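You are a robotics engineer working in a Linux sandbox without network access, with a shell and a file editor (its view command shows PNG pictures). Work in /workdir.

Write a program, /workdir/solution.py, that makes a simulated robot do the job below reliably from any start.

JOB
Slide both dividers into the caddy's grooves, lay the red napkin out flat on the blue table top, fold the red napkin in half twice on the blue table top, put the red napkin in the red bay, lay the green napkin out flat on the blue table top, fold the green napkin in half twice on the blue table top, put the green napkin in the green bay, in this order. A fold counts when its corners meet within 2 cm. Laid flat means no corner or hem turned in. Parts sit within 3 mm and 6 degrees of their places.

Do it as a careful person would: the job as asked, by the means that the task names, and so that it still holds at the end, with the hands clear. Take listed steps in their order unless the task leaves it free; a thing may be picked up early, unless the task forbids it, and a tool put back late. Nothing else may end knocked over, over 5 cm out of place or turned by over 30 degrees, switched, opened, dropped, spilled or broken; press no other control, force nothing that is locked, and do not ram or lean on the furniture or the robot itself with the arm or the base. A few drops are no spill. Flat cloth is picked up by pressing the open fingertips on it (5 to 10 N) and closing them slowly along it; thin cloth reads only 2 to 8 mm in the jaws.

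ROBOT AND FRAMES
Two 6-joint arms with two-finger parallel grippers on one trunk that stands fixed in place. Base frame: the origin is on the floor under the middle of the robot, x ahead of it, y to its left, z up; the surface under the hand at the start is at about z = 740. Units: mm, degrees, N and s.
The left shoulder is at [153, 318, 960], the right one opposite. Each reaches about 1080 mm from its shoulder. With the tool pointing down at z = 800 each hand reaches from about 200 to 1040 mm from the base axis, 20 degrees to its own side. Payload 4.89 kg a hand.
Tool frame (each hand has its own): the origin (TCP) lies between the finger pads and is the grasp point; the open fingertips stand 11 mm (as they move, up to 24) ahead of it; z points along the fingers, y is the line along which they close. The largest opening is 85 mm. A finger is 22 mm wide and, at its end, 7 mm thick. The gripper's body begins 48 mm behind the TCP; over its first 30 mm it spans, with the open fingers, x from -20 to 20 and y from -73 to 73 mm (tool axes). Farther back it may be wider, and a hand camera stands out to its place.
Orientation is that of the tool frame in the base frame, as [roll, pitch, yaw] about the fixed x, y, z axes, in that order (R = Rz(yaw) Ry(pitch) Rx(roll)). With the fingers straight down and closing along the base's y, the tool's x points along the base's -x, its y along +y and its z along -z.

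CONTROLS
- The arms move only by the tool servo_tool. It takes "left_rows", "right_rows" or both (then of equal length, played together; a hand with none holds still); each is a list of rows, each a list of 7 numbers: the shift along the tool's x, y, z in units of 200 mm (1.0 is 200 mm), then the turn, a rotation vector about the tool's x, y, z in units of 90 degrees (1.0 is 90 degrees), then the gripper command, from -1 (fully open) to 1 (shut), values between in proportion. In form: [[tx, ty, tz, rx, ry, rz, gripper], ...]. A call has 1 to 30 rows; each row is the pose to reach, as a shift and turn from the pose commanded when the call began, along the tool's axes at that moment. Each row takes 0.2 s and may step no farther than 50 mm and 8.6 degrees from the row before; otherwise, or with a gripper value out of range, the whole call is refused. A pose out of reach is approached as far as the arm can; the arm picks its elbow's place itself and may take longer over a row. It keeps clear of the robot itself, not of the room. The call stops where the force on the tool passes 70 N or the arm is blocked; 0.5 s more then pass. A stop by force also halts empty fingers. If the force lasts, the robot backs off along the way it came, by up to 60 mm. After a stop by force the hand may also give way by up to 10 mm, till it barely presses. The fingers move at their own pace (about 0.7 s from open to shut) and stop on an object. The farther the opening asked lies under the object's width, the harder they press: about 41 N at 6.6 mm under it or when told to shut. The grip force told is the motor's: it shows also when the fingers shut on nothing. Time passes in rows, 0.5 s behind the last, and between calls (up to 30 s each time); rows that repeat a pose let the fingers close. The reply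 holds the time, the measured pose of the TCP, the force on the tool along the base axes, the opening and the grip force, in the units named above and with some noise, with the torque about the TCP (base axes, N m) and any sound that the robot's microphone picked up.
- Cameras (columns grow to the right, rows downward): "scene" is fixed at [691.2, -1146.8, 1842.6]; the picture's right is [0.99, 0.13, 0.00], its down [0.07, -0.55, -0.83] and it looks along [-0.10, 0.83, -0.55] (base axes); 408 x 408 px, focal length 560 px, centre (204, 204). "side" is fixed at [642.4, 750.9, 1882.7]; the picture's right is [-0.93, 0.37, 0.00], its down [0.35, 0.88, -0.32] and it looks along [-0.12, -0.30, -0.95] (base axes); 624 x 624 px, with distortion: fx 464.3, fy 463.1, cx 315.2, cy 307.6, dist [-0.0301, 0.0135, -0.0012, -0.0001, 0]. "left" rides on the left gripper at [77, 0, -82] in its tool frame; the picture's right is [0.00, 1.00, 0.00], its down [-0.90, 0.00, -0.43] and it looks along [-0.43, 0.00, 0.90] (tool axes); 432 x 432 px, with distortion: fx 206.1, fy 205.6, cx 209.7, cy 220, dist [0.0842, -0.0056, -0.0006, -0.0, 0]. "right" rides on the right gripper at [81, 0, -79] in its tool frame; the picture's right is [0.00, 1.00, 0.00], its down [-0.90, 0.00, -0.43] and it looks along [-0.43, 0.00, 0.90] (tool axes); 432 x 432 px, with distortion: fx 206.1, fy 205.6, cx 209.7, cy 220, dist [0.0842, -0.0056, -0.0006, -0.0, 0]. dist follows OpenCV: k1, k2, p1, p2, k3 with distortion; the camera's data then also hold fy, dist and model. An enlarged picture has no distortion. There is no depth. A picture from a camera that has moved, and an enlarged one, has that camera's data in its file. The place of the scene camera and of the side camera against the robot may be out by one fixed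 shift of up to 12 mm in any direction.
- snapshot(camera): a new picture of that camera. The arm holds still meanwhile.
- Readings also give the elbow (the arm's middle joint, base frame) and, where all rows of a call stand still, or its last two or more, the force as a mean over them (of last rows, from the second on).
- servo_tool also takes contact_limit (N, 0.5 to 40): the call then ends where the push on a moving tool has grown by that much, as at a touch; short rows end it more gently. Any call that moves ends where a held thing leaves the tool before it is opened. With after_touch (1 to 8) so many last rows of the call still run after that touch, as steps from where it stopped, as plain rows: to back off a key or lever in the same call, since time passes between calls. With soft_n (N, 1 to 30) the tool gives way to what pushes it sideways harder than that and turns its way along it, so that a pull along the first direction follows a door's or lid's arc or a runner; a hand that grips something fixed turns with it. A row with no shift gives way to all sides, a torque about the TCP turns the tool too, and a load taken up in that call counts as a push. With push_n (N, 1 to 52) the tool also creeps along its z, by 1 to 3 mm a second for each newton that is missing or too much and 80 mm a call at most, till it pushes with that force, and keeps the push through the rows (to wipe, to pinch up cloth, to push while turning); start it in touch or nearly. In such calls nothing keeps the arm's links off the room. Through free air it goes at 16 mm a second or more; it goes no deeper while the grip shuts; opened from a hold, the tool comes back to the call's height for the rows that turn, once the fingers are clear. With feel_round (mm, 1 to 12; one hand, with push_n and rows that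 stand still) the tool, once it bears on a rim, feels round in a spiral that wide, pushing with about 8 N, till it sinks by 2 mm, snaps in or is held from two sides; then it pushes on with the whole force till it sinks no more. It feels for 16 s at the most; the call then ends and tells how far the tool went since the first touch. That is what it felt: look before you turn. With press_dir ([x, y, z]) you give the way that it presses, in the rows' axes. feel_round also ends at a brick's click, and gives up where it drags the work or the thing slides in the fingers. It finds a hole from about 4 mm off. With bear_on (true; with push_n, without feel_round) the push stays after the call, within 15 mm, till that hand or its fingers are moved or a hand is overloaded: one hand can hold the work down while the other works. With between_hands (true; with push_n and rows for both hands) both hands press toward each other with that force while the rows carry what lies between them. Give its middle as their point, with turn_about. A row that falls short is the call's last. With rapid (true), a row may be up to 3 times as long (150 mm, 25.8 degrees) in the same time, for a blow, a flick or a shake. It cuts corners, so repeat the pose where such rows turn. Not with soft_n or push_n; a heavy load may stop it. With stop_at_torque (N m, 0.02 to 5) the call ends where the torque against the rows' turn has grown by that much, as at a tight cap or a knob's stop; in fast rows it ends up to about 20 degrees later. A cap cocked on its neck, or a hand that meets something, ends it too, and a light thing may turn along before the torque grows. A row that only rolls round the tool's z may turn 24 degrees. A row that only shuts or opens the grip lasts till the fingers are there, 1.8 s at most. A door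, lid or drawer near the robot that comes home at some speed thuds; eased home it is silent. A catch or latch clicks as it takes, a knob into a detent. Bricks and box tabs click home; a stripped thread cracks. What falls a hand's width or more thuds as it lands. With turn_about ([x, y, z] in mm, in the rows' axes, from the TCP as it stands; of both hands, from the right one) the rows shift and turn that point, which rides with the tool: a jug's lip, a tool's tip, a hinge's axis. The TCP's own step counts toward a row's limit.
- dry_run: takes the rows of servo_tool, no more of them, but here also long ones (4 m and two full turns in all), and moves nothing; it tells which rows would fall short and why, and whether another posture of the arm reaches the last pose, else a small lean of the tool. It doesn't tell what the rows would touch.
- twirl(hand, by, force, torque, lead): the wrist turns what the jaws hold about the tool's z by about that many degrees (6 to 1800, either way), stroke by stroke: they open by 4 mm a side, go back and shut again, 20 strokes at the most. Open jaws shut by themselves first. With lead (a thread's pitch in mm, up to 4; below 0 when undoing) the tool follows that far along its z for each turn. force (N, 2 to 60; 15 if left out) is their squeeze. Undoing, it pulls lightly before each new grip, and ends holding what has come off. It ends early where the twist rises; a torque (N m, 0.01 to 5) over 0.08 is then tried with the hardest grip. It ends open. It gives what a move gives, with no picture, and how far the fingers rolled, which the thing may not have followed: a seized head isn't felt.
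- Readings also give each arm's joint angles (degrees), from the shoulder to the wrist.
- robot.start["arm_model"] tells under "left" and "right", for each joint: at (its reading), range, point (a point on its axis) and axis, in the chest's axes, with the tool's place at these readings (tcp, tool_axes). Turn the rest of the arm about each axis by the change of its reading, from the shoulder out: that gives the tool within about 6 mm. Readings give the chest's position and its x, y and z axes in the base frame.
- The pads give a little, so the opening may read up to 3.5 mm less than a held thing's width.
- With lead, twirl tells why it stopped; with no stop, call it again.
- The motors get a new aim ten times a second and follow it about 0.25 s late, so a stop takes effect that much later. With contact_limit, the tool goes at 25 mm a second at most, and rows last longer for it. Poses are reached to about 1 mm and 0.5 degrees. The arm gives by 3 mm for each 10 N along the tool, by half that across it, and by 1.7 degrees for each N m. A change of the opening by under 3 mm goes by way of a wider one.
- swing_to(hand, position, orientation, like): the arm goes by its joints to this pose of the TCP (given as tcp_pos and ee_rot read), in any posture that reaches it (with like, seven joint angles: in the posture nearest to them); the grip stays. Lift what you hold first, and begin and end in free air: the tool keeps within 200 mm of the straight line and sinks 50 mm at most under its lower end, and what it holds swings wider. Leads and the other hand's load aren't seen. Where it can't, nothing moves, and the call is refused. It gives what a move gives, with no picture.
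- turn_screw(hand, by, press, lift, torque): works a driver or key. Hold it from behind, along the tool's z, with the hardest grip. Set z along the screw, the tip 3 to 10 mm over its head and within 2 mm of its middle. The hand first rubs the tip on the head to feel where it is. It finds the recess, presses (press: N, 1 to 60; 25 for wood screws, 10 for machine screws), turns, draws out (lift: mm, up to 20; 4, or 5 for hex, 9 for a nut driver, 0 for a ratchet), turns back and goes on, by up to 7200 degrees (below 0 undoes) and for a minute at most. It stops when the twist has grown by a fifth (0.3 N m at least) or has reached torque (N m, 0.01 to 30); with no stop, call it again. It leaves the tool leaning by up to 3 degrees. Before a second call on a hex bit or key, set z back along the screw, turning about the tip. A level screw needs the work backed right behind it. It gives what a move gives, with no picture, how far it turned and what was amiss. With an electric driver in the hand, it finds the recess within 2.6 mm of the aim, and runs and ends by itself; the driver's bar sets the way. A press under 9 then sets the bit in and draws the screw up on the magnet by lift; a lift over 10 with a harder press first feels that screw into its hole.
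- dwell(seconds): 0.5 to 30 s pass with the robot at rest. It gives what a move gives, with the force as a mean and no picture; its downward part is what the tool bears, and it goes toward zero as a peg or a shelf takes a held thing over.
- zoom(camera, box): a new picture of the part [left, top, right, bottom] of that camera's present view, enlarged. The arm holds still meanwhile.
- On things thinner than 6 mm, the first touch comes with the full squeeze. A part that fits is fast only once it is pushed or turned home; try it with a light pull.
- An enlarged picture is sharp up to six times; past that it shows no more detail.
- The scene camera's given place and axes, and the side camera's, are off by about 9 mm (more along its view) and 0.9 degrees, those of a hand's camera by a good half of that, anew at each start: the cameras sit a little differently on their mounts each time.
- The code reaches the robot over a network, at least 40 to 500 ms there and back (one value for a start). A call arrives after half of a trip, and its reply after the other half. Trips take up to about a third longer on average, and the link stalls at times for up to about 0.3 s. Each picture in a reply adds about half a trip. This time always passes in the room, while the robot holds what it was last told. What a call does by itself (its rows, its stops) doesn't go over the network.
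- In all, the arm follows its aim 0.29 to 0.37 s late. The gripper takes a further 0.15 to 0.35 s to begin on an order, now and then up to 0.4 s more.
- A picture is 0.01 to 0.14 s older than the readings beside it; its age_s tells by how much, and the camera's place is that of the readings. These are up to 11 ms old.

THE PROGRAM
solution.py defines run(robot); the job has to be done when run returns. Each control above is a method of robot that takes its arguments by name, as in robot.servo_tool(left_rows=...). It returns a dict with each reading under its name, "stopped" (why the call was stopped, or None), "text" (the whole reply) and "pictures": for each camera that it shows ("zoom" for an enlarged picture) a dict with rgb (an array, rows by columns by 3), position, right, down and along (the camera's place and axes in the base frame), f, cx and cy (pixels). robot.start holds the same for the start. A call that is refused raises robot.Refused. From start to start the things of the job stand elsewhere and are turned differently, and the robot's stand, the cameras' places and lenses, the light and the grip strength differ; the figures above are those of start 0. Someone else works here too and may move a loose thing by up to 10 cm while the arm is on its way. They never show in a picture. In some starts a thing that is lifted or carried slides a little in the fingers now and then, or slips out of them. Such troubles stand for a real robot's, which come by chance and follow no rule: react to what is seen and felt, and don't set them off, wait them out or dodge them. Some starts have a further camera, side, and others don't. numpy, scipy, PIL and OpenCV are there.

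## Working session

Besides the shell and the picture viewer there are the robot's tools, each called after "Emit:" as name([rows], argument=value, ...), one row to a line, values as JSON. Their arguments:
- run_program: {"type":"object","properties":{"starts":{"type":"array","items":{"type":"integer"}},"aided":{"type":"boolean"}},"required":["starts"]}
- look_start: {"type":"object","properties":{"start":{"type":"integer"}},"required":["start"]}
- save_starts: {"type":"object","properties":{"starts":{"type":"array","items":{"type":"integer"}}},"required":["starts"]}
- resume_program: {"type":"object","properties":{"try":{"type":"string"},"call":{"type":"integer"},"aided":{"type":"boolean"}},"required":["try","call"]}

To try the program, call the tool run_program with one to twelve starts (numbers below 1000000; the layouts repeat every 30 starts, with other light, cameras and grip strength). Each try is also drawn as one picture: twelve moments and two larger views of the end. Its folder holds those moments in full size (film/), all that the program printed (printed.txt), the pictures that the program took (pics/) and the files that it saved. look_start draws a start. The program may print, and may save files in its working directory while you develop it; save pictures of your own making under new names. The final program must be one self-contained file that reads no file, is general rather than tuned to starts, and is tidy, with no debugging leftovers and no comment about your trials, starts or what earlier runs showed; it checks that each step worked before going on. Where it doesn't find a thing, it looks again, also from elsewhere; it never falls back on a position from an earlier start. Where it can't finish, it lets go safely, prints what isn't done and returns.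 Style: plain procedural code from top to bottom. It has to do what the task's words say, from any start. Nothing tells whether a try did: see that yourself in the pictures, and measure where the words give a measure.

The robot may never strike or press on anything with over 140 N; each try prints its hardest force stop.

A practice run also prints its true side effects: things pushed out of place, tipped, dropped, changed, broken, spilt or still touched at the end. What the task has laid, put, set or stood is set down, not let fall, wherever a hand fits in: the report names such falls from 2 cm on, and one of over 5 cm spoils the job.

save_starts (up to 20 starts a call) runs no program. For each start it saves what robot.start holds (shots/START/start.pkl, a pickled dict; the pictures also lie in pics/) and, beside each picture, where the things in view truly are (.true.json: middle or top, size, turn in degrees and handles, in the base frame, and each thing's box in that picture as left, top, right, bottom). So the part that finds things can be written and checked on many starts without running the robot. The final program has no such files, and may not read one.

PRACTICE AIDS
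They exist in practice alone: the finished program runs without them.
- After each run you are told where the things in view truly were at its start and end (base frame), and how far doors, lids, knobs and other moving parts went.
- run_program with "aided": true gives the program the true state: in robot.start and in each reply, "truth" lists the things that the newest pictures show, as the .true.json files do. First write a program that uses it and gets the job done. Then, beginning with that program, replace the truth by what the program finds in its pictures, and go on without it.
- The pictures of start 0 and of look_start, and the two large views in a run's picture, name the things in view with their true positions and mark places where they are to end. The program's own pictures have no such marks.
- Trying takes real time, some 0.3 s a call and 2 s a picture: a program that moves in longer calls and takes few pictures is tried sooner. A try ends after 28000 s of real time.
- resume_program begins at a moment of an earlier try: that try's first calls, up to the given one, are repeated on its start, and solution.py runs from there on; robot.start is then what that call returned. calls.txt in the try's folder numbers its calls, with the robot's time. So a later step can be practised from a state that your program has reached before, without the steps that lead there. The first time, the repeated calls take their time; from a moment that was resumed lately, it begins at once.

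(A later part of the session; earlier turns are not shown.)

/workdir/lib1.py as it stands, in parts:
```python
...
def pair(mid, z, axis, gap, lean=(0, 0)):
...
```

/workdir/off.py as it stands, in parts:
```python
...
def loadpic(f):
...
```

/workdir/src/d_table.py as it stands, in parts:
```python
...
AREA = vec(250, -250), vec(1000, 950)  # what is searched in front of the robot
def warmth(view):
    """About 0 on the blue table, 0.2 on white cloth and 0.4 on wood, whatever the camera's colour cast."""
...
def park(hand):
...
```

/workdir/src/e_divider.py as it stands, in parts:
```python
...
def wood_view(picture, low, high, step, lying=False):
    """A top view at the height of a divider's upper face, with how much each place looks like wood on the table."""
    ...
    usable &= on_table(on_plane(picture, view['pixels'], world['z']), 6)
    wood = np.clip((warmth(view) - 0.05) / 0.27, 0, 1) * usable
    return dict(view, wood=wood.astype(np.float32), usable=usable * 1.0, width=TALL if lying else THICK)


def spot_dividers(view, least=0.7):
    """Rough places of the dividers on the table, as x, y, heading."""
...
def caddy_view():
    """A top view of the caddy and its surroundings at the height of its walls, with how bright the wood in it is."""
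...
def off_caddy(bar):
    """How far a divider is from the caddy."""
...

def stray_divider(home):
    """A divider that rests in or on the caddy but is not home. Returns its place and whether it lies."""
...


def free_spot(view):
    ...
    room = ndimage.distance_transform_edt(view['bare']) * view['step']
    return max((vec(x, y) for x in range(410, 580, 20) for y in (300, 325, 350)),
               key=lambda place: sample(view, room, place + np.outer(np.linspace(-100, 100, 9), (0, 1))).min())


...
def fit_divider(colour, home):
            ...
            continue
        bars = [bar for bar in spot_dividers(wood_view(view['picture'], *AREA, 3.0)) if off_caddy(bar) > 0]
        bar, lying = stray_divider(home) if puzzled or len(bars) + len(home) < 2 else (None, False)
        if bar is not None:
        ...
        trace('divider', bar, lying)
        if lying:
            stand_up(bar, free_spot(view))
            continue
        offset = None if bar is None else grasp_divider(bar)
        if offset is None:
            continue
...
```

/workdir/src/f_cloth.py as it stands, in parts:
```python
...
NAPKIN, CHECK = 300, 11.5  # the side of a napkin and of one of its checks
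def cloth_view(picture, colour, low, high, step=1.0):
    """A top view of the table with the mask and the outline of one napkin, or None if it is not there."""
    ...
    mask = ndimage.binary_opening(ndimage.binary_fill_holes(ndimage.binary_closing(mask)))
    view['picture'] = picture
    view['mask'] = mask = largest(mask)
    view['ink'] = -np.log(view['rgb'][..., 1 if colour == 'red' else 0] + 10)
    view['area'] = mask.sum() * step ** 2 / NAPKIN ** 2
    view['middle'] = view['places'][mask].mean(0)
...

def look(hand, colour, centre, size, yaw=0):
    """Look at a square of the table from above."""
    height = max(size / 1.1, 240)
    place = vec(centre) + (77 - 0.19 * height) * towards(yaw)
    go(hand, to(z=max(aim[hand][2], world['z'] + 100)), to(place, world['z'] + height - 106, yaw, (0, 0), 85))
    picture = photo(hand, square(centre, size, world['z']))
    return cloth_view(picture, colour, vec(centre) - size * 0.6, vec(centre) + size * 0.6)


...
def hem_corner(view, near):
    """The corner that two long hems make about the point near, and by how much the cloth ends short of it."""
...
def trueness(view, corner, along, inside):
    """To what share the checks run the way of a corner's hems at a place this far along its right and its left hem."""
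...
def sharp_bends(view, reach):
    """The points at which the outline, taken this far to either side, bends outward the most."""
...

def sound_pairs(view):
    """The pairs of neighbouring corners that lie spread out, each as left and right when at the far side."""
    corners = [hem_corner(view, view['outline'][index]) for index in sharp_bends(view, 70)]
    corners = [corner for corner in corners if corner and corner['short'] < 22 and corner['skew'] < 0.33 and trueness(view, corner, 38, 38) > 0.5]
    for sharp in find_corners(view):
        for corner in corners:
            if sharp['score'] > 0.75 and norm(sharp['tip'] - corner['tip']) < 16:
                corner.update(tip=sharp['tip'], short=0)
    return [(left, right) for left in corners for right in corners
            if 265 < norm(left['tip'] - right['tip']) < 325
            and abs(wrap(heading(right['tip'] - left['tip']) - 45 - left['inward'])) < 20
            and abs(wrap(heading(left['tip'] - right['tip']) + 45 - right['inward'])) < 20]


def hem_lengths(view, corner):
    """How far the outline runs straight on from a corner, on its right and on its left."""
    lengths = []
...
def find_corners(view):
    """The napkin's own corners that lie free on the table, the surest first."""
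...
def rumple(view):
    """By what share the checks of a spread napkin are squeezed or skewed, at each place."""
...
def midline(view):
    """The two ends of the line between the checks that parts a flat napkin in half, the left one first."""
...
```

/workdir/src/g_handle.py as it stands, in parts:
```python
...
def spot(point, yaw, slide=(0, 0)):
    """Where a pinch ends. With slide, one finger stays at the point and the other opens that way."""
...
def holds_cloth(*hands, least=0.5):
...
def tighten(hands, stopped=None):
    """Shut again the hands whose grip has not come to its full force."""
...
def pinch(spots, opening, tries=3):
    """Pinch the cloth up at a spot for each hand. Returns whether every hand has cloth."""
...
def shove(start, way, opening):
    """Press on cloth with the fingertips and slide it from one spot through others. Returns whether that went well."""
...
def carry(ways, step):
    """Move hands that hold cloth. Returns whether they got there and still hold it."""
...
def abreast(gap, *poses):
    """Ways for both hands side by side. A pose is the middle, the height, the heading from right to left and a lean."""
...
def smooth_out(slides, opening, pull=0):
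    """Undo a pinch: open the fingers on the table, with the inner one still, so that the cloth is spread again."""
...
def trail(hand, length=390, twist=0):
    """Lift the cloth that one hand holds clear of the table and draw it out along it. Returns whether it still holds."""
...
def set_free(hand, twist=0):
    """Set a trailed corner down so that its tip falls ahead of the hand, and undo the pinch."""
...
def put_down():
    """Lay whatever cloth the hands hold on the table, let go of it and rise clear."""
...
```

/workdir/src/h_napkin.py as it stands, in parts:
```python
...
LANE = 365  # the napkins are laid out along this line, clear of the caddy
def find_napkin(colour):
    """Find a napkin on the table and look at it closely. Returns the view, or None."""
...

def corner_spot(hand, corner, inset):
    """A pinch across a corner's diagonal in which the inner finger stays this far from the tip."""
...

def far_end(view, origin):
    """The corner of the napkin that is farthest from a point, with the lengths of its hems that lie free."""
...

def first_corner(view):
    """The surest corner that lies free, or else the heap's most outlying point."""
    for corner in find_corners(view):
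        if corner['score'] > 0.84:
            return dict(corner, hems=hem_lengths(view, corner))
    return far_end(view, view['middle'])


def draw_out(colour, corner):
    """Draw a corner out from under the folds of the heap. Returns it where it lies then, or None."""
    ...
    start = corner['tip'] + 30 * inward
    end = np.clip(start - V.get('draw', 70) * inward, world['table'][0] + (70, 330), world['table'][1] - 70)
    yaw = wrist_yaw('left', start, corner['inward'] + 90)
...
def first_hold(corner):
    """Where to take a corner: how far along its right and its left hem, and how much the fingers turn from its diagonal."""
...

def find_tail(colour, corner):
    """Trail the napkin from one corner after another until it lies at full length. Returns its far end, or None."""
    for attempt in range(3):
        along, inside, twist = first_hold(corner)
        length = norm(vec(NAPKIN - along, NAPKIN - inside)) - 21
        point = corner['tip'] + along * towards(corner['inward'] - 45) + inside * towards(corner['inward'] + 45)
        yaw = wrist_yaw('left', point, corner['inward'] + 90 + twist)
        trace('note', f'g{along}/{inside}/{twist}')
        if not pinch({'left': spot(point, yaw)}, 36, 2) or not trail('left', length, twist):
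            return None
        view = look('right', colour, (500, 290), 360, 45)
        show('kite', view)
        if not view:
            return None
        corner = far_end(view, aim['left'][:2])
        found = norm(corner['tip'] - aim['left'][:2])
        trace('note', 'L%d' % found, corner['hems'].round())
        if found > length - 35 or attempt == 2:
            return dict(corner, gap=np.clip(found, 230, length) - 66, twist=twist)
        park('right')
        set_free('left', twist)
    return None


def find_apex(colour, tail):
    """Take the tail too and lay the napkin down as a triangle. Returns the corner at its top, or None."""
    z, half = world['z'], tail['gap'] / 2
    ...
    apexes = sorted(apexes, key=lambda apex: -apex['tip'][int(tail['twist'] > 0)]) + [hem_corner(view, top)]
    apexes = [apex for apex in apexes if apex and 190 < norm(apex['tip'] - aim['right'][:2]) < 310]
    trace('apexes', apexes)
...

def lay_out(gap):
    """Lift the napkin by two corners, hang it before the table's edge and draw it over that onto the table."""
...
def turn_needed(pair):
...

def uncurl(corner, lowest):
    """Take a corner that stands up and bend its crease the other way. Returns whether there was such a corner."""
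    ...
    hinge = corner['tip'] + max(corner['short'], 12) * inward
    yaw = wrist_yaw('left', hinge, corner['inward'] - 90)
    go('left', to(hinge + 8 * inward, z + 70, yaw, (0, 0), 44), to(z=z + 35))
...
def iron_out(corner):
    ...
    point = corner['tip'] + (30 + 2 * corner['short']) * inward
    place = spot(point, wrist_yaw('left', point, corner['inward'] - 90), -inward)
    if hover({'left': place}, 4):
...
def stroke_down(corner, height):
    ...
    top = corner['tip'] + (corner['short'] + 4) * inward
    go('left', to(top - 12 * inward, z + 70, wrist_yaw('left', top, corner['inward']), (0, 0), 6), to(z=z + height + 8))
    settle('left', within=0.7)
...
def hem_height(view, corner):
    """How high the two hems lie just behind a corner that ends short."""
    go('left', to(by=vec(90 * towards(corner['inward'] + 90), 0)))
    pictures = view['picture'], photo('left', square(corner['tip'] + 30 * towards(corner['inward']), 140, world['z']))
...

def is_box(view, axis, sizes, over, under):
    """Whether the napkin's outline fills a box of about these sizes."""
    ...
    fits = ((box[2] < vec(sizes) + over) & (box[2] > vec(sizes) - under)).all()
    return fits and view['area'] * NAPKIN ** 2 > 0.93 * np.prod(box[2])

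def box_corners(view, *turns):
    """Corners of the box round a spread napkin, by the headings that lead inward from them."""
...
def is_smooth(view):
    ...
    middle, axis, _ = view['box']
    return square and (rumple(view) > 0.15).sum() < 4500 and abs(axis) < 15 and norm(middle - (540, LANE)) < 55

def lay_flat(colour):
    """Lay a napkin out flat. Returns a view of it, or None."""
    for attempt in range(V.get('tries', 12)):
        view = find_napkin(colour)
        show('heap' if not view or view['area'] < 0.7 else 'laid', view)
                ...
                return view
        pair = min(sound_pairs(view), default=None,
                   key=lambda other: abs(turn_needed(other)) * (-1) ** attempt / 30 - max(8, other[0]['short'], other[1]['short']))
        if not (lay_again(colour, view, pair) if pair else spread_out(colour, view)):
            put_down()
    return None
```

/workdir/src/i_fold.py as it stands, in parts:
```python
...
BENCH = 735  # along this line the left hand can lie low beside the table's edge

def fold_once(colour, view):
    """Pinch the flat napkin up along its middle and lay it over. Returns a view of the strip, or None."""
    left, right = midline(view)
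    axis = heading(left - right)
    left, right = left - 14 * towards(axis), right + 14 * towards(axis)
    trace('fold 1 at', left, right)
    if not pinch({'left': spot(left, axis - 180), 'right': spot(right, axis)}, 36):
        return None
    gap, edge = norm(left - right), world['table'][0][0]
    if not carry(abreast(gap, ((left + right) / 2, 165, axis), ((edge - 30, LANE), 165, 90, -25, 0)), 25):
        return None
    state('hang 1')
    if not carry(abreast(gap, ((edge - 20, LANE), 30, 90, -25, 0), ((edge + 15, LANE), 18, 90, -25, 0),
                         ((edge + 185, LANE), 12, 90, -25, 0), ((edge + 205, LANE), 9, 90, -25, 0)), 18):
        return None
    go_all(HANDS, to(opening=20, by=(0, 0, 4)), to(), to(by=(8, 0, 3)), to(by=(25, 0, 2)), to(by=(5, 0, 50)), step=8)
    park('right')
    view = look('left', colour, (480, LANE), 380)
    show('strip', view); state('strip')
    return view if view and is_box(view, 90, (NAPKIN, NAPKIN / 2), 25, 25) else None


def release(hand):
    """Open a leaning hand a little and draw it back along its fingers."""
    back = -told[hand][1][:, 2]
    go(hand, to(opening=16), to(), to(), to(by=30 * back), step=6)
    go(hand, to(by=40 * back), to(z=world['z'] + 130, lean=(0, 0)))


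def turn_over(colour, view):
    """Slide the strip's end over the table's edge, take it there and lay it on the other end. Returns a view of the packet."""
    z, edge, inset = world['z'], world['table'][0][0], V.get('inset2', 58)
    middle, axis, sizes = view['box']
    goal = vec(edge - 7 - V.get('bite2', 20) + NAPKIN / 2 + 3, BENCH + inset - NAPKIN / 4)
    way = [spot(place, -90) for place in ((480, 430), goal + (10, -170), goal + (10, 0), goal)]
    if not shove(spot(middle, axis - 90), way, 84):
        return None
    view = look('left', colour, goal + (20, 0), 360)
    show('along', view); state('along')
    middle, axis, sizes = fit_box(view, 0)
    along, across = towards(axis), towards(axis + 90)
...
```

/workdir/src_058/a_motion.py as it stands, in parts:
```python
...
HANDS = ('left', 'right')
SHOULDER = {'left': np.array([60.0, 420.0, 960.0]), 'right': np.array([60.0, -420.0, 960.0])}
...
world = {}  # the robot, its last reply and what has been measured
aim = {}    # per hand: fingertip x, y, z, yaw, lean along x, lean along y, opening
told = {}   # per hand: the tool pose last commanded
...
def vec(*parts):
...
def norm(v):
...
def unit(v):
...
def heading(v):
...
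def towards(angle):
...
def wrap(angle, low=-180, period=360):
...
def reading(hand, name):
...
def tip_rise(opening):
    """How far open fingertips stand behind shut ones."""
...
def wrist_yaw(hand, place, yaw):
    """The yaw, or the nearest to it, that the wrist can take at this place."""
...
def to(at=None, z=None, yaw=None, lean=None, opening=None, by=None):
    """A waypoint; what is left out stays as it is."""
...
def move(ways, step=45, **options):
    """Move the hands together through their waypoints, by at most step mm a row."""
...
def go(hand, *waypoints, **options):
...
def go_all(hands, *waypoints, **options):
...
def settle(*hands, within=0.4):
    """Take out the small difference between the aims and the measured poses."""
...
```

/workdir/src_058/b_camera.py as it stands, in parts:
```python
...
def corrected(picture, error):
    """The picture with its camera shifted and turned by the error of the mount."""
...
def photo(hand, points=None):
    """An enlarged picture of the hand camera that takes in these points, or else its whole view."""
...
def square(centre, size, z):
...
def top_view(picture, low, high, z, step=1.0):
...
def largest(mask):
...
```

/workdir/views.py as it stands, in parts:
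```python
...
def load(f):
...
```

View /workdir/v/a.png

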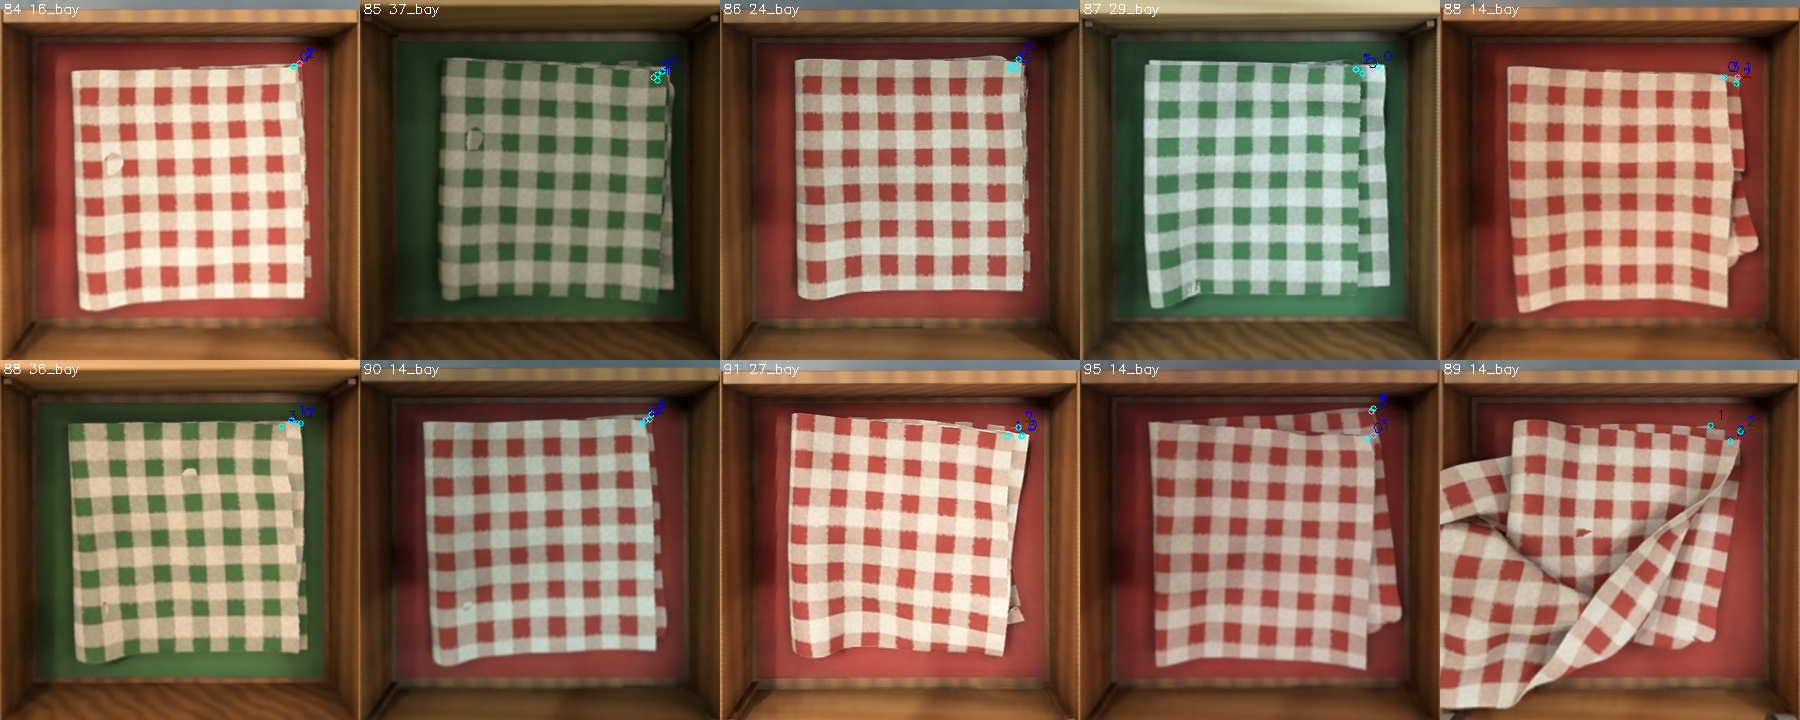

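```bash
cd /workdir; cp -r src src_061; cp e.py e061.py; python3 - <<'E'
def edit(p, *pairs):
    s=open(p).read()
    for a,b in pairs:
        assert s.count(a)==1,(p,a[:60],s.count(a))
        s=s.replace(a,b)
    open(p,'w').write(s)
def swap(p, first, last, new):
    s=open(p).read(); i=s.index(first); j=s.index(last,i) if last else len(s)
    open(p,'w').write(s[:i]+new+s[j:])

# ---- dividers
edit('src/e_divider.py',
('''    wood = np.clip((warmth(view) - 0.05) / 0.27, 0, 1) * usable
''','''    if lying:
        dyed = ndimage.binary_opening(abs(felt_colour(view['rgb'], 'red')) > 0.3, np.ones((int(1 + 4 / step),) * 2)) & usable
        usable &= ~ndimage.maximum_filter(dyed, int(30 / step))
    wood = np.clip((warmth(view) - 0.05) / (0.19 if lying else 0.27), 0, 1) * usable
'''),
('for x in range(410, 580, 20)','for x in range(480, 610, 20)'),
('''        bars = [bar for bar in spot_dividers(wood_view(view['picture'], *AREA, 3.0)) if off_caddy(bar) > 0]
''','''        bars = dividers_on_table(view['picture'])
'''),
('''def stray_divider(home):''','''def dividers_on_table(picture):
    """Rough places of the dividers that lie or stand on the table."""
    lying = spot_dividers(wood_view(picture, *AREA, 3.0, True), 0.8)
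    standing = [bar for bar in spot_dividers(wood_view(picture, *AREA, 3.0))
                if all(norm(bar[:2] - other[:2]) > 40 for other in lying)]
    return [bar for bar in lying + standing if off_caddy(bar) > 0]


def stray_divider(home):'''))

# ---- seeing
swap('src/f_cloth.py','def sound_pairs','def hem_lengths','''def sound_pairs(view):
    """The pairs of neighbouring corners that lie spread out, each as left and right when at the far side."""
    corners = [hem_corner(view, view['outline'][index]) for index in sharp_bends(view, 70)]
    corners = [dict(corner, true=trueness(view, corner, 42, 42)) for corner in corners if corner]
    corners = [corner for corner in corners if corner['short'] < 36 and corner['skew'] < 0.33 and corner['true'] > 0.4]
    for sharp in find_corners(view):
        for corner in corners:
            if sharp['score'] > 0.75 and norm(sharp['tip'] - corner['tip']) < 16:
                corner.update(tip=sharp['tip'], short=0)
    return [(left, right) for left in corners for right in corners
            if 265 < norm(left['tip'] - right['tip']) < 325
            and abs(wrap(heading(right['tip'] - left['tip']) - 45 - left['inward'])) < 20
            and abs(wrap(heading(left['tip'] - right['tip']) + 45 - right['inward'])) < 20]


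''')
edit('src/f_cloth.py',
('''    view['picture'] = picture
    view['mask'] = mask = largest(mask)
    view['ink'] = -np.log(view['rgb'][..., 1 if colour == 'red' else 0] + 10)
''','''    return with_outline(dict(view, picture=picture), largest(mask), colour)


def with_outline(view, mask, colour):
    """Add to a top view what a napkin's mask tells, or return None if that is too small."""
    step = view['step']
    if mask.sum() * step ** 2 < 1000:
        return None
    view['mask'] = mask
    view['ink'] = -np.log(view['rgb'][..., 1 if colour == 'red' else 0] + 10)
'''),
('''def look(hand, colour, centre, size, yaw=0):
    """Look at a square of the table from above."""
''','''def bay_view(picture, colour):
    """A top view of a bay with the outline of the cloth in it, or None."""
    middle = bay_middle(world['caddy'], colour)
    view = top_view(picture, middle[:2] - 130, middle[:2] + 130, middle[2] + 3)
    inside = beyond_edges(view['places'], colour, world['caddy']).max(-1) < -3
    pale = ndimage.binary_opening((felt_colour(view['rgb'], colour) < 0.4) & inside, iterations=2)
    return with_outline(view, largest(ndimage.binary_closing(pale, np.ones((17, 17)))), colour)


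def photo_from_above(hand, centre, size, yaw=0):
    """A picture of a square of the table."""
'''),
('''    picture = photo(hand, square(centre, size, world['z']))
    return cloth_view(picture, colour, vec(centre) - size * 0.6, vec(centre) + size * 0.6)
''','''    return photo(hand, square(centre, size, world['z']))


def look(hand, colour, centre, size, yaw=0):
    """Look for a napkin on a square of the table."""
    return cloth_view(photo_from_above(hand, centre, size, yaw), colour, vec(centre) - size * 0.6, vec(centre) + size * 0.6)
'''))

# ---- laying out
p='src/h_napkin.py'
swap(p,'def corner_spot','def far_end','''def corner_spot(hand, corner, inset, far=True):
    """A pinch across a corner's diagonal in which the inner finger stays this far from the tip."""
    point = corner['tip'] + inset * towards(corner['inward'])
    yaw = corner['inward'] + (90 if (hand == 'left') == far else -90)
    return spot(point, wrist_yaw(hand, point, yaw), -towards(corner['inward']))


def cramped(corner):
    """Whether a corner lies too near to the left shoulder for that hand to press steadily."""
    return norm(corner['tip'] + 45 * towards(corner['inward']) - SHOULDER['left'][:2]) < 425


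''')
swap(p,'def first_corner','def draw_out','''def first_corner(view):
    """The corner that lies most freely, or else the point of the heap that is farthest from the robot."""
    corners = [dict(corner, hems=hem_lengths(view, corner)) for corner in find_corners(view) if corner['score'] > 0.74]
    return max([corner for corner in corners if corner['hems'].min() > 35 and not cramped(corner)],
               key=lambda corner: min(corner['hems'].min(), 100) / 100 + trueness(view, corner, 35, 35) + corner['score'],
               default=far_end(view, SHOULDER['left'][:2]))


''')
edit(p,("start - V.get('draw', 70) * inward","start - V.get('draw', 70) * inward"),)
swap(p,'def find_tail','def find_apex','''def find_tail(colour, corner):
    """Trail the napkin from one corner after another until it lies at full length. Returns its far end, or None."""
    for attempt in range(3):
        along, inside, twist = first_hold(corner)
        length = norm(vec(NAPKIN - along, NAPKIN - inside)) - 21
        point = corner['tip'] + along * towards(corner['inward'] - 45) + inside * towards(corner['inward'] + 45)
        trace('note', f'g{along}/{inside}/{twist}')
        if not pinch({'left': spot(point, wrist_yaw('left', point, corner['inward'] + 90 + twist))}, 36, 2):
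            return None
        spins = V.pop('spins', None)
        for count, twist in enumerate(spins or (twist, 180, -90)):
            view = trail('left', length, twist) and look('right', colour, (500, 290), 360, 45)
            if not view:
                return None
            show('kite', view)
            corner = far_end(view, aim['left'][:2])
            found = norm(corner['tip'] - aim['left'][:2])
            trace('note', 'w%d L%d' % (twist, found), corner['hems'].round())
            if found > length - 35 and (corner['hems'].min() > 30 and not spins or count == 2) or attempt == count == 2:
                return dict(corner, gap=np.clip(found, 230, length) - 66, twist=twist)
            park('right')
        set_free('left', twist)
    return None


''')
edit(p,("apex and 190 < norm","apex and 150 < norm"))
swap(p,'def lay_out','def uncurl','''def take_apex(apex):
    """Pinch the corner at the triangle's top, without the layer that may lie under it."""
    if not pinch({'left': corner_spot('left', apex, 67)}, 42):
        return False
    if holds_cloth('left', least=2.8):
        smooth_out({'left': -towards(apex['inward'])}, 42)
        return pinch({'left': corner_spot('left', apex, 50)}, 30)
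    return True


def lay_out(gap, far):
    """Hang the napkin from two corners and draw it over the table, so that these end at its far side or at its near side."""
    z, edge = world['z'], world['table'][0][0]
    turn, start = (45, 400) if far else (135, 720)
    between = aim['left'][:2] - aim['right'][:2]
    halfway = aim['right'][:2] + np.clip(norm(between), 180, gap - 6) * towards((heading(between) + 90) / 2)
    if not carry({'left': [to(halfway, z + 125), to((start, LANE + gap / 2), z + 320, -turn)],
                  'right': [to(z=z + 125), to((start, LANE - gap / 2), z + 320, turn)]}, 35):
        return False
    if far:
        way = (-45, 320, -25), (-40, 130, -25), (50, 90, -20), (265, 60, 0), (365, 50, 0), (415, 33, 0), (415, 6, 0)
    else:
        way = (440, 320, 0), (435, 275, 0), (325, 225, 0), (175, 60, 0), (125, 33, 0), (125, 6, 0)
    if not carry({hand: [to((edge + ahead, LANE + side * gap / 2), z + height, lean=(lean, 0)) for ahead, height, lean in way]
                  for hand, side in (('left', 1), ('right', -1))}, 30):
        return False
    smooth_out({'left': towards(turn), 'right': towards(-turn)}, 58, 10 if far else -10)
    return True


def spread_out(colour, view):
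    """Starting from one free corner, get hold of the opposite one, then of one beside that, and lay the napkin out."""
    corner = first_corner(view)
    trace('note', 'hems%s t%.2f/%.2f' % (corner['hems'].round(), trueness(view, corner, 30, 60), trueness(view, corner, 60, 30)))
    if corner['hems'].max() > 0 and max(trueness(view, corner, 30, 60), trueness(view, corner, 60, 30)) < 0.42:
        corner = draw_out(colour, corner)
    tail = corner and find_tail(colour, corner)
    apex = tail and find_apex(colour, tail)
    if tail and not apex and aim['left'][6] > 5:
        park('left')
        go('right', to(z=world['z'] + 160))
    return bool(apex) and take_apex(apex) and lay_out(196, far=True)


def is_far(pair):
    return pair[0]['tip'][1] > pair[1]['tip'][1]


def handy_pairs(view):
    """The sound pairs of corners that lie side by side before the robot, the best first."""
    pairs = [pair for pair in sound_pairs(view) if abs(unit(pair[0]['tip'] - pair[1]['tip'])[0]) < 0.65]
    return sorted(pairs, key=lambda pair: sum(max(corner['short'], 8) / 20 - min(corner['true'], 0.6) + cramped(corner)
                                              for corner in pair) - 0.1 * is_far(pair))


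def lay_again(pair, opening):
    """Take the spread napkin by two corners and lay it out anew."""
    far = is_far(pair)
    trace('note', 'FAR' if far else 'NEAR')
    spots = {hand: corner_spot(hand, corner, opening + 25, far) for hand, corner in zip(HANDS, pair if far else pair[::-1])}
    move({hand: [to(point + (0, 30 if hand == 'left' else -30), world['z'] + 200, yaw)] for hand, (point, yaw, _) in spots.items()})
    return pinch(spots, opening) and lay_out(244 - opening, far)


''')
edit(p,
("yaw = wrist_yaw('left', hinge, corner['inward'] - 90)","yaw = wrap(corner['inward'] - 90, -90, 180)"),
("spot(point, wrist_yaw('left', point, corner['inward'] - 90), -inward)","spot(point, wrap(corner['inward'] - 90, -90, 180), -inward)"),
("wrist_yaw('left', top, corner['inward']), (0, 0), 6)","wrap(corner['inward'], -90, 180), (0, 0), 6)"),
("go('left', to(by=vec(90 * towards(corner['inward'] + 90), 0)))","go('left', to(by=vec(90 * towards(wrap(corner['inward'] + 90, 90 if corner['tip'][0] > 600 else -90, 180)), 0)))"),
("and norm(middle - (540, LANE)) < 55","and (abs(middle - (595, LANE)) < (85, 45)).all()"),
("    for attempt in range(V.get('tries', 12)):\n","    again = 0\n    for attempt in range(V.get('tries', 14)):\n"),
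('''        pair = min(sound_pairs(view), default=None,
                   key=lambda other: abs(turn_needed(other)) * (-1) ** attempt / 30 - max(8, other[0]['short'], other[1]['short']))
        if not (lay_again(colour, view, pair) if pair else spread_out(colour, view)):
            put_down()
''','''        pairs = handy_pairs(view) if again < 4 else []
        if pairs:
            laid = lay_again(pairs[again // 2 % len(pairs)], 42 if view['area'] > 0.62 else 32)
        else:
            laid = spread_out(colour, view)
        again = again + 1 if pairs else 0
        if not laid:
            put_down()
'''))

# ---- folding
swap('src/i_fold.py','def fold_once',None,'''def fold_once(colour, view):
    """Pinch the flat napkin up along its middle and lay it over. Returns a view of the strip, or None."""
    left, right = midline(view)
    axis = heading(left - right)
    left, right = left - 14 * towards(axis), right + 14 * towards(axis)
    trace('fold 1 at', left, right)
    if not pinch({'left': spot(left, axis - 180), 'right': spot(right, axis)}, 36, 1):
        return None
    gap, edge = norm(left - right), world['table'][0][0]
    if not carry(abreast(gap, ((left + right) / 2, 165, axis), ((edge - 30, LANE), 165, 90, -25, 0)), 25):
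        return None
    state('hang 1')
    way = [((edge + ahead, LANE), height, 90, -25, 0) for ahead, height in ((-20, 30), (15, 18), (185, 12), (265, 12), (285, 9))]
    if not carry(abreast(gap, *way), 18):
        return None
    go_all(HANDS, to(opening=20, by=(0, 0, 4)), to(), to(by=(8, 0, 3)), to(by=(25, 0, 2)), to(by=(5, 0, 50)), step=8)
    park('right')
    view = look('left', colour, (edge + 230, LANE), 380)
    show('strip', view); state('strip')
    return view if view and is_box(view, 90, (NAPKIN + 6, NAPKIN / 2 + 5), 9, 14) else None


def release(hand):
    """Open a leaning hand a little and draw it back along its fingers."""
    back = -told[hand][1][:, 2]
    go(hand, to(opening=16), to(), to(), to(by=30 * back), step=6)
    go(hand, to(by=40 * back), to(z=world['z'] + 130, lean=(0, 0)))


def clamp(point, least):
    """With the hand lying low beside the table, bring one finger up under the cloth's end and shut the other on it."""
    z, lean = world['z'], 60
    along, across = towards(lean - 90), towards(lean)

    def lower_tip_at(ahead, height, opening):
        x, height = vec(point[0] + ahead, z + height) + tip_rise(opening) * along + opening / 2 * across
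        return to((x, point[1]), height, opening=opening)

    stopped = go('left', to(z=z + 170, opening=80), to(point - (50, 0), z + 150, 90, (0, 0)), to(z=z + 80, lean=(lean, 0)),
                 lower_tip_at(-70, -45, 80), lower_tip_at(-10, -45, 80))
    if not stopped:
        settle('left', within=1.0)
        stopped = go('left', lower_tip_at(0, -38, 80), lower_tip_at(0, 1, 50), step=6, contact_limit=12)
    state('lifted')
    if not stopped:
        tighten(['left'], go('left', to(), *[lower_tip_at(0, 1, opening) for opening in range(42, -1, -7)], to(), to(), to()))
    state('clamped')
    trace('note', 's%s' % reading('left', 'gripper_width'))
    if not stopped and least < reading('left', 'gripper_width') < 14:
        return True
    go('left', to(opening=max(aim['left'][6], 40)), to(), to(), to(by=(-60, 0, 0)), step=8)
    go('left', to(z=z + 170, lean=(0, 0)))
    return False


def align_strip(colour, goal):
    """Shove the strip till it lies straight at the goal, one end over the table's edge. Returns a view of it, or None."""
    for attempt in range(5):
        view = look('left', colour, goal + (20, 0), 360)
        show('along', view); state('along')
        if not view or not is_box(view, 0, (NAPKIN - 30, NAPKIN / 2 + 8), (60, 20), (60, 20), 0.85):
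            break
        middle, axis, sizes = view['box']
        middle, bent = middle + (sizes[0] - NAPKIN - 6) / 2 * towards(axis), (rumple(view) > 0.15).sum()
        trace('note', 'a%d r%d' % (axis, bent / 100), (middle - goal).round())
        if bent > 9000 and attempt < 2:
            end = middle + 105 * towards(axis)
            shove(spot(end, axis), [spot(vec(min(end[0] + 35, goal[0] + 135), end[1]), axis / 2)], 84)
        elif abs(axis) > 5 or (abs(middle - goal) > (8, 18)).any():
            shove(spot(middle - 40 * towards(axis), axis - 90), [spot(goal - (40, 0), -90)], 84)
        else:
            return view
    return None


def hem_offset(view, ahead):
    """How far the strip's left hem lies from its middle line, at a place this far along it."""
    middle, axis, _ = view['box']
    offsets = view['outline'] - middle
    near = abs(offsets @ towards(axis) - ahead) < 20
    return np.percentile(offsets[near] @ towards(axis + 90), 75) - 3


def fold_twice(colour, view):
    """Slide the strip's end over the table's edge, take it there and lay it on the other end. Returns a view of the packet."""
    z, edge, inset = world['z'], world['table'][0][0], 58
    middle, axis, _ = view['box']
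    goal = vec(edge + 127, BENCH + inset - NAPKIN / 4)
    way = (548, LANE + 20), (500, 490), goal + (18, -100), goal + (10, 0), goal
    shove(spot(middle, axis - 90), [spot(place, -90) for place in way], 84)
    for _ in range(3):
        view = align_strip(colour, goal)
        if not view:
            return None
        middle, axis, sizes = view['box']
        along, across = towards(axis), towards(axis + 90)
        corner = middle + (sizes[0] / 2 - 3) * along + hem_offset(view, 105) * across
        point = middle + (hem_offset(view, -105) - inset) * across
        point += (edge - 7 - point[0]) / along[0] * along
        trace('turn', corner, point, axis, sizes)
        if not clamp(point, 1.3):
            continue
        end = corner - (NAPKIN + 7 - (corner - point) @ along) * along - inset * across
        way = [to(point + part * (end - point), z + rise, 90 + 2 * axis * part, (lean, 0))
               for part, rise, lean in ((0.06, 45, 55), (0.2, 90, 35), (0.45, 122, 5), (0.72, 105, -20), (0.92, 58, -35), (1, 22, -35))]
        if all(carry({'left': [waypoint]}, 15) for waypoint in way):
            release('left')
        else:
            go('left', to(opening=40), to(), to(z=z + 170, lean=(0, 0)))
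        view = look('left', colour, corner - 75 * (along + across), 260)
        show('packet', view); state('packet')
        if view and is_packet(view, 0):
            return view
    return None


def is_packet(view, axis, fill=0.96):
    return is_box(view, axis, (NAPKIN / 2 + 5, NAPKIN / 2 + 5), 11, 11, fill)


def align_packet(colour, goal):
    """Shove the packet till its four corners jut out over the table's edge. Returns whether they do."""
    for _ in range(3):
        view = look('left', colour, goal, 260)
        show('edge', view); state('shoved')
        if not view or not is_packet(view, 45, 0.85):
            break
        middle, axis, _ = view['box']
        trace('note', 'a%d' % axis, (middle - goal).round())
        if abs(axis - 45) < 8 and (abs(middle - goal) < (7, 10)).all():
            return True
        shove(spot(middle, axis + 135), [spot(goal, 180)], 64)
    return False


def lay_in_bay(colour, point, length):
    """Lift the clamped packet off the table and lay it in its bay. Returns whether it stayed in the hand till then."""
    z, inward = world['z'], towards(0)
    arc = [to(point + length * (1 - towards(pitch)[0]) * inward, z + length * towards(pitch)[1], lean=(90 - pitch) * inward)
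           for pitch in (32, 48, 65)]
    turn = wrap(world['caddy'][3], -90, 180)
    far = bay_middle(world['caddy'], colour)[:2] + 110 * towards(turn - 45)
    way = [to(far - back * length * towards(turn - 45), z + 8 + max(height * length, 20), turn + 45, 30 * back * towards(turn - 45))
           for back, height in ((0, 1.35), (0, 1.35), (0, 1), (0.19, 0.9), (0.43, 0.7), (0.67, 0.45), (0.86, 0.24), (0.96, 0))]
    if not (carry({'left': [*arc, to(point + length * inward, z + length + 70, lean=(0, 0))]}, 25)
            and carry({'left': [to((far[0], 330)), *way[:2]]}, 30) and carry({'left': way[2:]}, 15)):
        return False
    state('in')
    release('left')
    return True


def lies_in_bay(colour):
    """Look into a bay. Returns a view of the folded napkin in it, or None."""
    view = bay_view(photo_from_above('left', bay_middle(world['caddy'], colour)[:2], 260), colour)
    show('bay', None); state('bay')
    return view if view and is_box(view, wrap(world['caddy'][3], -90, 180), (NAPKIN / 2 + 5,) * 2, 22, 14, 0.92) else None


def pat_down(view):
    """Press the folded napkin's four corners flat in the bay."""
    corner, = box_corners(view, -45)
    go('left', to(corner['tip'] + 17 * towards(corner['inward']), world['z'] + 90, corner['inward'], opening=0))
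    go('left', to(z=world['caddy'][2] + 25))
    go('left', to(z=world['caddy'][2]), step=4, contact_limit=5)
    go('left', to(), to(), to(by=(0, 0, 20)), step=8)
    go('left', to(z=world['z'] + 130))


def stow(colour, view):
    """Take the folded napkin by its four corners and lay it in its bay. Returns whether it lies there."""
    point, diagonal, bite = vec(world['table'][0][0] - 7, BENCH), NAPKIN / 2 * np.sqrt(2), 30
    check_caddy()
    trace('caddy', world['caddy'])
    corner, = box_corners(view, -135)
    start, yaw = corner['tip'] + 89 * towards(corner['inward']), corner['inward'] + 180
    way = [spot(point + offset, 180) for offset in ((120, -20), (95, 0), (55, 0))]
    shove(spot(start, yaw), [spot(start - (50, 0), yaw), *way], 64)
    for _ in range(3):
        if not align_packet(colour, point + (diagonal / 2 - bite, 0)):
            break
        if clamp(point, 2.5):
            view = lay_in_bay(colour, point, diagonal - bite) and lies_in_bay(colour)
            if view:
                pat_down(view)
            return bool(view and lies_in_bay(colour))
    return False


def fish_out(colour):
    """If a napkin lies in or on the caddy, pinch it up and lay it on the table."""
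    for shift in (0, 25, -25):
        view = caddy_view()
        tint = felt_colour(view['rgb'], colour)
        checks = ndimage.binary_opening((tint > 0.12) & (tint < 0.5) & view['seen'] & (beyond_caddy(view['places']) < 0), np.ones((3, 3)))
        checks &= ndimage.maximum_filter(view['rgb'][..., 2] > 0.75 * view['rgb'][..., 1], 5) & ndimage.maximum_filter(abs(tint) < 0.08, 13)
        trace('note', 'fish%d' % checks.sum())
        if checks.sum() < 250:
            return
        middle = np.median(view['places'][checks], axis=0)
        bay = min((bay_middle(world['caddy'], other)[:2] for other in SIDE), key=lambda place: norm(place - middle))
        go('left', to(bay + np.clip(middle + shift - bay, -35, 35), world['z'] + 110, -90, opening=56))
        go('left', to(z=world['caddy'][2] - 1 - tip_rise(56)), step=5, contact_limit=6)
        go('left', *[to(z=aim['left'][2] + tip_rise(56) - tip_rise(opening), opening=opening) for opening in range(50, -1, -5)], to(), to())
        if holds_cloth('left'):
            go('left', to(z=world['z'] + 430), step=20)
        put_down()


def fold_and_stow(colour):
    """Lay a napkin out, fold it twice and put it in its bay, from the beginning again if a step fails."""
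    for _ in range(V.get('rounds', 4)):
        view = lay_flat(colour)
        if not view and not find_napkin(colour):
            fish_out(colour)
        view = view and fold_once(colour, view)
        view = view and fold_twice(colour, view)
        if view and stow(colour, view):
            return True
        put_down()
        if view:
            fish_out(colour)
    return False


''')
edit(p,('''def is_box(view, axis, sizes, over, under):''','''def is_box(view, axis, sizes, over, under, fill=0.93):'''),("> 0.93 * np.prod(box[2])","> fill * np.prod(box[2])"))
E
cat > /tmp/r.py <<'E'
import sys; sys.argv=['x']; __name__='m'; exec(open('/workdir/views.py').read())
def trace(*a): pass
V={}
print('BAY')
for f in files('061','bay')+files('058','bay'):
    d=load(f); v=bay_view(d['picture'],d['colour']); ok=is_box(v,0,(155,155),22,14,.92); b=v['box']; print(f[14:-4],ok,b[0].round(),round(b[1]),b[2].round(),round(v['area']*9e4/np.prod(b[2]),2), box_corners(v,-45)[0]['tip'].round(), np.mean(d['truth'][0],0).round())
print('LAID')
for f in files('061','laid')+files('061','flat')+files('061','heap'):
    d=load(f); v=cloth_view(d['picture'],d['colour'],*d['box']); T=np.array(d['truth'][0],float)[:,:2]
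    err=lambda c: round(norm(T-c['tip']).min())
    if 'heap' in f: c=first_corner(v); extra=('first',c['tip'].round(),err(c),c['hems'].round(),first_hold(c),round(max(trueness(v,c,30,60),trueness(v,c,60,30)),2))
    else: extra=''
    if not is_box(v,0,(300,300),15,12) or (rumple(v)>.15).sum()>4500: print(f[19:-4],round(v['area'],2),[('F' if is_far(p) else 'N',err(p[0]),err(p[1])) for p in handy_pairs(v)],len(sound_pairs(v)),*extra)
load('/workdir/runs/061_start89/01_heap.pkl')
for n in (123,142,149,158,165,183,192,201):
    p=corrected(loadpic(f'/workdir/runs/061_start89/pics/{n}_zoom.png'), world['error','left']); p['fingers']=400; print(n,round(p['position'][2]),dividers_on_table(p))
E
python3 /tmp/r.py
```

```text
BAY
061_start84/16_bay True [466.  52.] 2 [155. 154.] 1.01 [385. 126.] [387. 123. 748.]
061_start85/37_bay True [713.  55.] 0 [157. 155.] 1.0 [636. 134.] [645. 123. 758.]
061_start86/24_bay True [459.  53.] 1 [154. 154.] 1.01 [380. 128.] [387. 121. 756.]
061_start87/29_bay True [713.  49.] 1 [156. 162.] 1.0 [632. 127.] [641. 114. 754.]
061_start88/14_bay True [465.  49.] 1 [155. 155.] 0.99 [386. 125.] [395. 119. 748.]
061_start88/36_bay True [712.  51.] 2 [154. 155.] 1.01 [633. 125.] [637. 121. 749.]
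061_start89/14_bay True [466.  35.] -1 [162. 165.] 0.94 [386. 119.] [426.  66. 750.]
061_start90/14_bay True [459.  45.] 4 [155. 154.] 1.01 [376. 117.] [381. 115. 748.]
061_start91/27_bay True [459.  47.] -2 [153. 153.] 0.99 [385. 126.] [392. 124. 755.]
061_start95/14_bay True [460.  52.] 2 [163. 157.] 0.99 [377. 129.] [384. 119. 749.]
058_start66/14_bay True [457.  47.] -1 [159. 157.] 0.99 [380. 128.] [387. 120. 749.]
LAID
tart84/21_laid 0.86 [('N', 2, 1)] 2
tart86/33_laid 0.78 [('N', 11, 1)] 2
tart87/16_laid 0.88 [('N', 1, 2)] 2
tart88/19_laid 0.94 [('N', 3, 1)] 2
tart88/21_laid 0.73 [] 0
tart90/19_laid 0.91 [('N', 3, 2)] 2
tart90/34_laid 0.77 [('N', 14, 3)] 2
tart91/04_laid 0.98 [('F', 3, 14), ('N', 0, 1)] 4
tart91/32_laid 0.86 [('N', 37, 1)] 2
tart91/34_laid 0.71 [] 1
tart92/04_laid 0.97 [('N', 1, 1)] 2
tart93/36_laid 0.97 [('F', 12, 10), ('N', 18, 0)] 4
tart93/38_laid 0.7 [] 0
tart94/23_laid 0.89 [('N', 1, 1)] 2
tart94/30_laid 0.88 [('F', 1, 22), ('N', 3, 1)] 3
tart84/36_flat 0.85 [('N', 4, 1)] 2
tart93/27_flat 0.87 [('F', 35, 35), ('N', 4, 2)] 3
tart94/11_flat 0.88 [('F', 3, 1), ('N', 5, 0)] 3
tart84/01_heap 0.33 [] 0 first [433. 594.] 1 [78. 59.] (62, 22, 0) 0.57
tart84/17_heap 0.26 [] 0 first [690. 562.] 0 [98. 81.] (58, 18, -45) 0.3
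tart84/24_heap 0.6 [] 0 first [503. 503.] 2 [120. 108.] (16, 52, 45) 0.75
tart84/39_heap 0.62 [] 0 first [728. 459.] 1 [101.  95.] (16, 52, 45) 0.72
tart84/42_heap 0.45 [] 0 first [526. 332.] 1 [54. 81.] (62, 22, 0) 0.76
tart85/01_heap 0.33 [] 0 first [432. 593.] 2 [78. 59.] (62, 22, 0) 0.59
tart85/16_heap 0.26 [] 0 first [689. 562.] 1 [100.  81.] (58, 18, -45) 0.32
tart85/18_heap 0.26 [] 0 first [534. 265.] 1 [54. 60.] (62, 22, 0) 0.32
tart85/22_heap 0.41 [] 0 first [625. 281.] 1 [36. 42.] (40, 40, 0) 0.67
tart85/25_heap 0.69 [('N', 5, 2)] 1 first [537. 182.] 5 [102. 201.] (16, 52, 45) 0.77
tart86/01_heap 0.33 [] 0 first [433. 593.] 1 [76. 59.] (62, 22, 0) 0.57
tart86/25_heap 0.26 [] 0 first [690. 562.] 0 [100.  83.] (58, 18, -45) 0.3
tart86/30_heap 0.46 [] 0 first [700. 512.] 5 [51. 54.] (62, 22, 0) 0.74
tart86/35_heap 0.68 [] 0 first [641. 526.] 1 [59. 39.] (62, 22, 0) 0.46
tart86/38_heap 0.62 [] 0 first [710. 228.] 2 [0. 0.] (40, 40, 0) 0.15
tart87/01_heap 0.33 [] 0 first [433. 593.] 1 [78. 59.] (62, 22, 0) 0.57
tart87/12_heap 0.26 [] 0 first [690. 562.] 0 [99. 81.] (58, 18, -45) 0.29
tart88/01_heap 0.33 [] 0 first [433. 593.] 1 [78. 59.] (62, 22, 0) 0.58
tart88/15_heap 0.26 [] 0 first [690. 563.] 1 [98. 81.] (58, 18, -45) 0.34
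tart89/01_heap 0.33 [] 0 first [433. 593.] 1 [75. 58.] (62, 22, 0) 0.56
tart89/15_heap 0.26 [] 0 first [690. 562.] 1 [98. 81.] (58, 18, -45) 0.3
tart89/21_heap 0.45 [] 0 first [536. 354.] 1 [137. 135.] (16, 52, 45) 0.72
tart90/01_heap 0.33 [] 0 first [432. 592.] 2 [76. 59.] (62, 22, 0) 0.58
tart90/15_heap 0.26 [] 0 first [689. 561.] 2 [100.  80.] (58, 18, -45) 0.32
tart90/21_heap 0.68 [] 1 first [735. 434.] 2 [162. 134.] (58, 18, -45) 0.8
tart90/26_heap 0.41 [] 0 first [511. 241.] 32 [0. 0.] (40, 40, 0) 0.64
tart90/29_heap 0.39 [] 0 first [517. 293.] 7 [0. 0.] (40, 40, 0) 0.74
tart91/01_heap 0.33 [] 0 first [434. 594.] 1 [75. 59.] (62, 22, 0) 0.53
tart91/08_heap 0.66 [] 0 first [731. 469.] 4 [248.  89.] (58, 18, -45) 0.72
tart91/28_heap 0.26 [] 0 first [690. 563.] 1 [98. 81.] (58, 18, -45) 0.3
tart91/37_heap 0.53 [] 0 first [542. 312.] 43 [0. 0.] (40, 40, 0) 0.44
tart91/41_heap 0.5 [] 0 first [550. 283.] 73 [0. 0.] (40, 40, 0) 0.29
tart91/45_heap 0.51 [] 0 first [547. 253.] 34 [108.  51.] (58, 18, -45) 0.32
tart92/01_heap 0.33 [] 0 first [433. 593.] 1 [78. 59.] (62, 22, 0) 0.53
tart92/06_heap 0.62 [] 0 first [521. 210.] 2 [ 51. 115.] (16, 52, 45) 0.74
tart92/09_heap 0.5 [] 0 first [698. 234.] 6 [0. 0.] (40, 40, 0) 0.47
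tart92/12_heap 0.29 [] 0 first [465. 200.] 4 [18. 36.] (40, 40, 0) 0.66
tart92/17_heap 0.54 [] 0 first [713. 218.] 17 [0. 0.] (40, 40, 0) 0.51
tart92/22_heap 0.26 [] 0 first [690. 563.] 1 [98. 81.] (58, 18, -45) 0.28
tart93/01_heap 0.33 [] 0 first [434. 593.] 0 [75. 57.] (62, 22, 0) 0.55
tart93/04_heap 0.44 [] 0 first [477. 530.] 1 [40. 71.] (40, 40, 0) 0.6
tart93/09_heap 0.39 [] 0 first [512. 317.] 3 [87. 88.] (62, 22, 0) 0.6
tart93/10_heap 0.39 [] 0 first [510. 315.] 1 [103.  84.] (58, 18, -45) 0.66
tart93/13_heap 0.43 [] 0 first [545. 285.] 5 [0. 0.] (40, 40, 0) 0.6
tart93/32_heap 0.26 [] 0 first [690. 563.] 1 [98. 81.] (58, 18, -45) 0.31
tart94/01_heap 0.33 [] 0 first [433. 593.] 1 [75. 60.] (62, 22, 0) 0.55
tart94/14_heap 0.63 [] 0 first [569. 527.] 3 [153. 138.] (58, 18, -45) 0.71
tart94/19_heap 0.5 [] 0 first [708. 504.] 1 [57. 99.] (16, 52, 45) 0.7
tart94/26_heap 0.26 [] 0 first [690. 563.] 1 [97. 81.] (58, 18, -45) 0.3
tart95/01_heap 0.34 [] 0 first [432. 592.] 3 [76. 60.] (62, 22, 0) 0.58
tart95/15_heap 0.27 [] 0 first [689. 561.] 1 [100.  80.] (58, 18, -45) 0.32
tart95/19_heap 0.42 [] 0 first [523. 323.] 2 [140. 104.] (58, 18, -45) 0.74
tart95/20_heap 0.44 [] 0 first [523. 327.] 2 [105. 133.] (16, 52, 45) 0.75
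tart95/21_heap 0.45 [] 0 first [523. 329.] 2 [105. 131.] (16, 52, 45) 0.74
tart95/22_heap 0.46 [] 0 first [523. 331.] 1 [108. 131.] (16, 52, 45) 0.76
tart95/25_heap 0.52 [] 0 first [690. 511.] 1 [ 56. 286.] (16, 52, 45) 0.73
123 1337 []
142 1334 [array([430., 359., -90.])]
149 1334 [array([430., 359., -90.])]
158 1074 [array([430., 359., -90.])]
165 1152 []
183 1333 [array([358., 413., -86.])]
192 1336 [array([358., 416., -86.])]
201 1336 [array([358., 416., -86.])]
```

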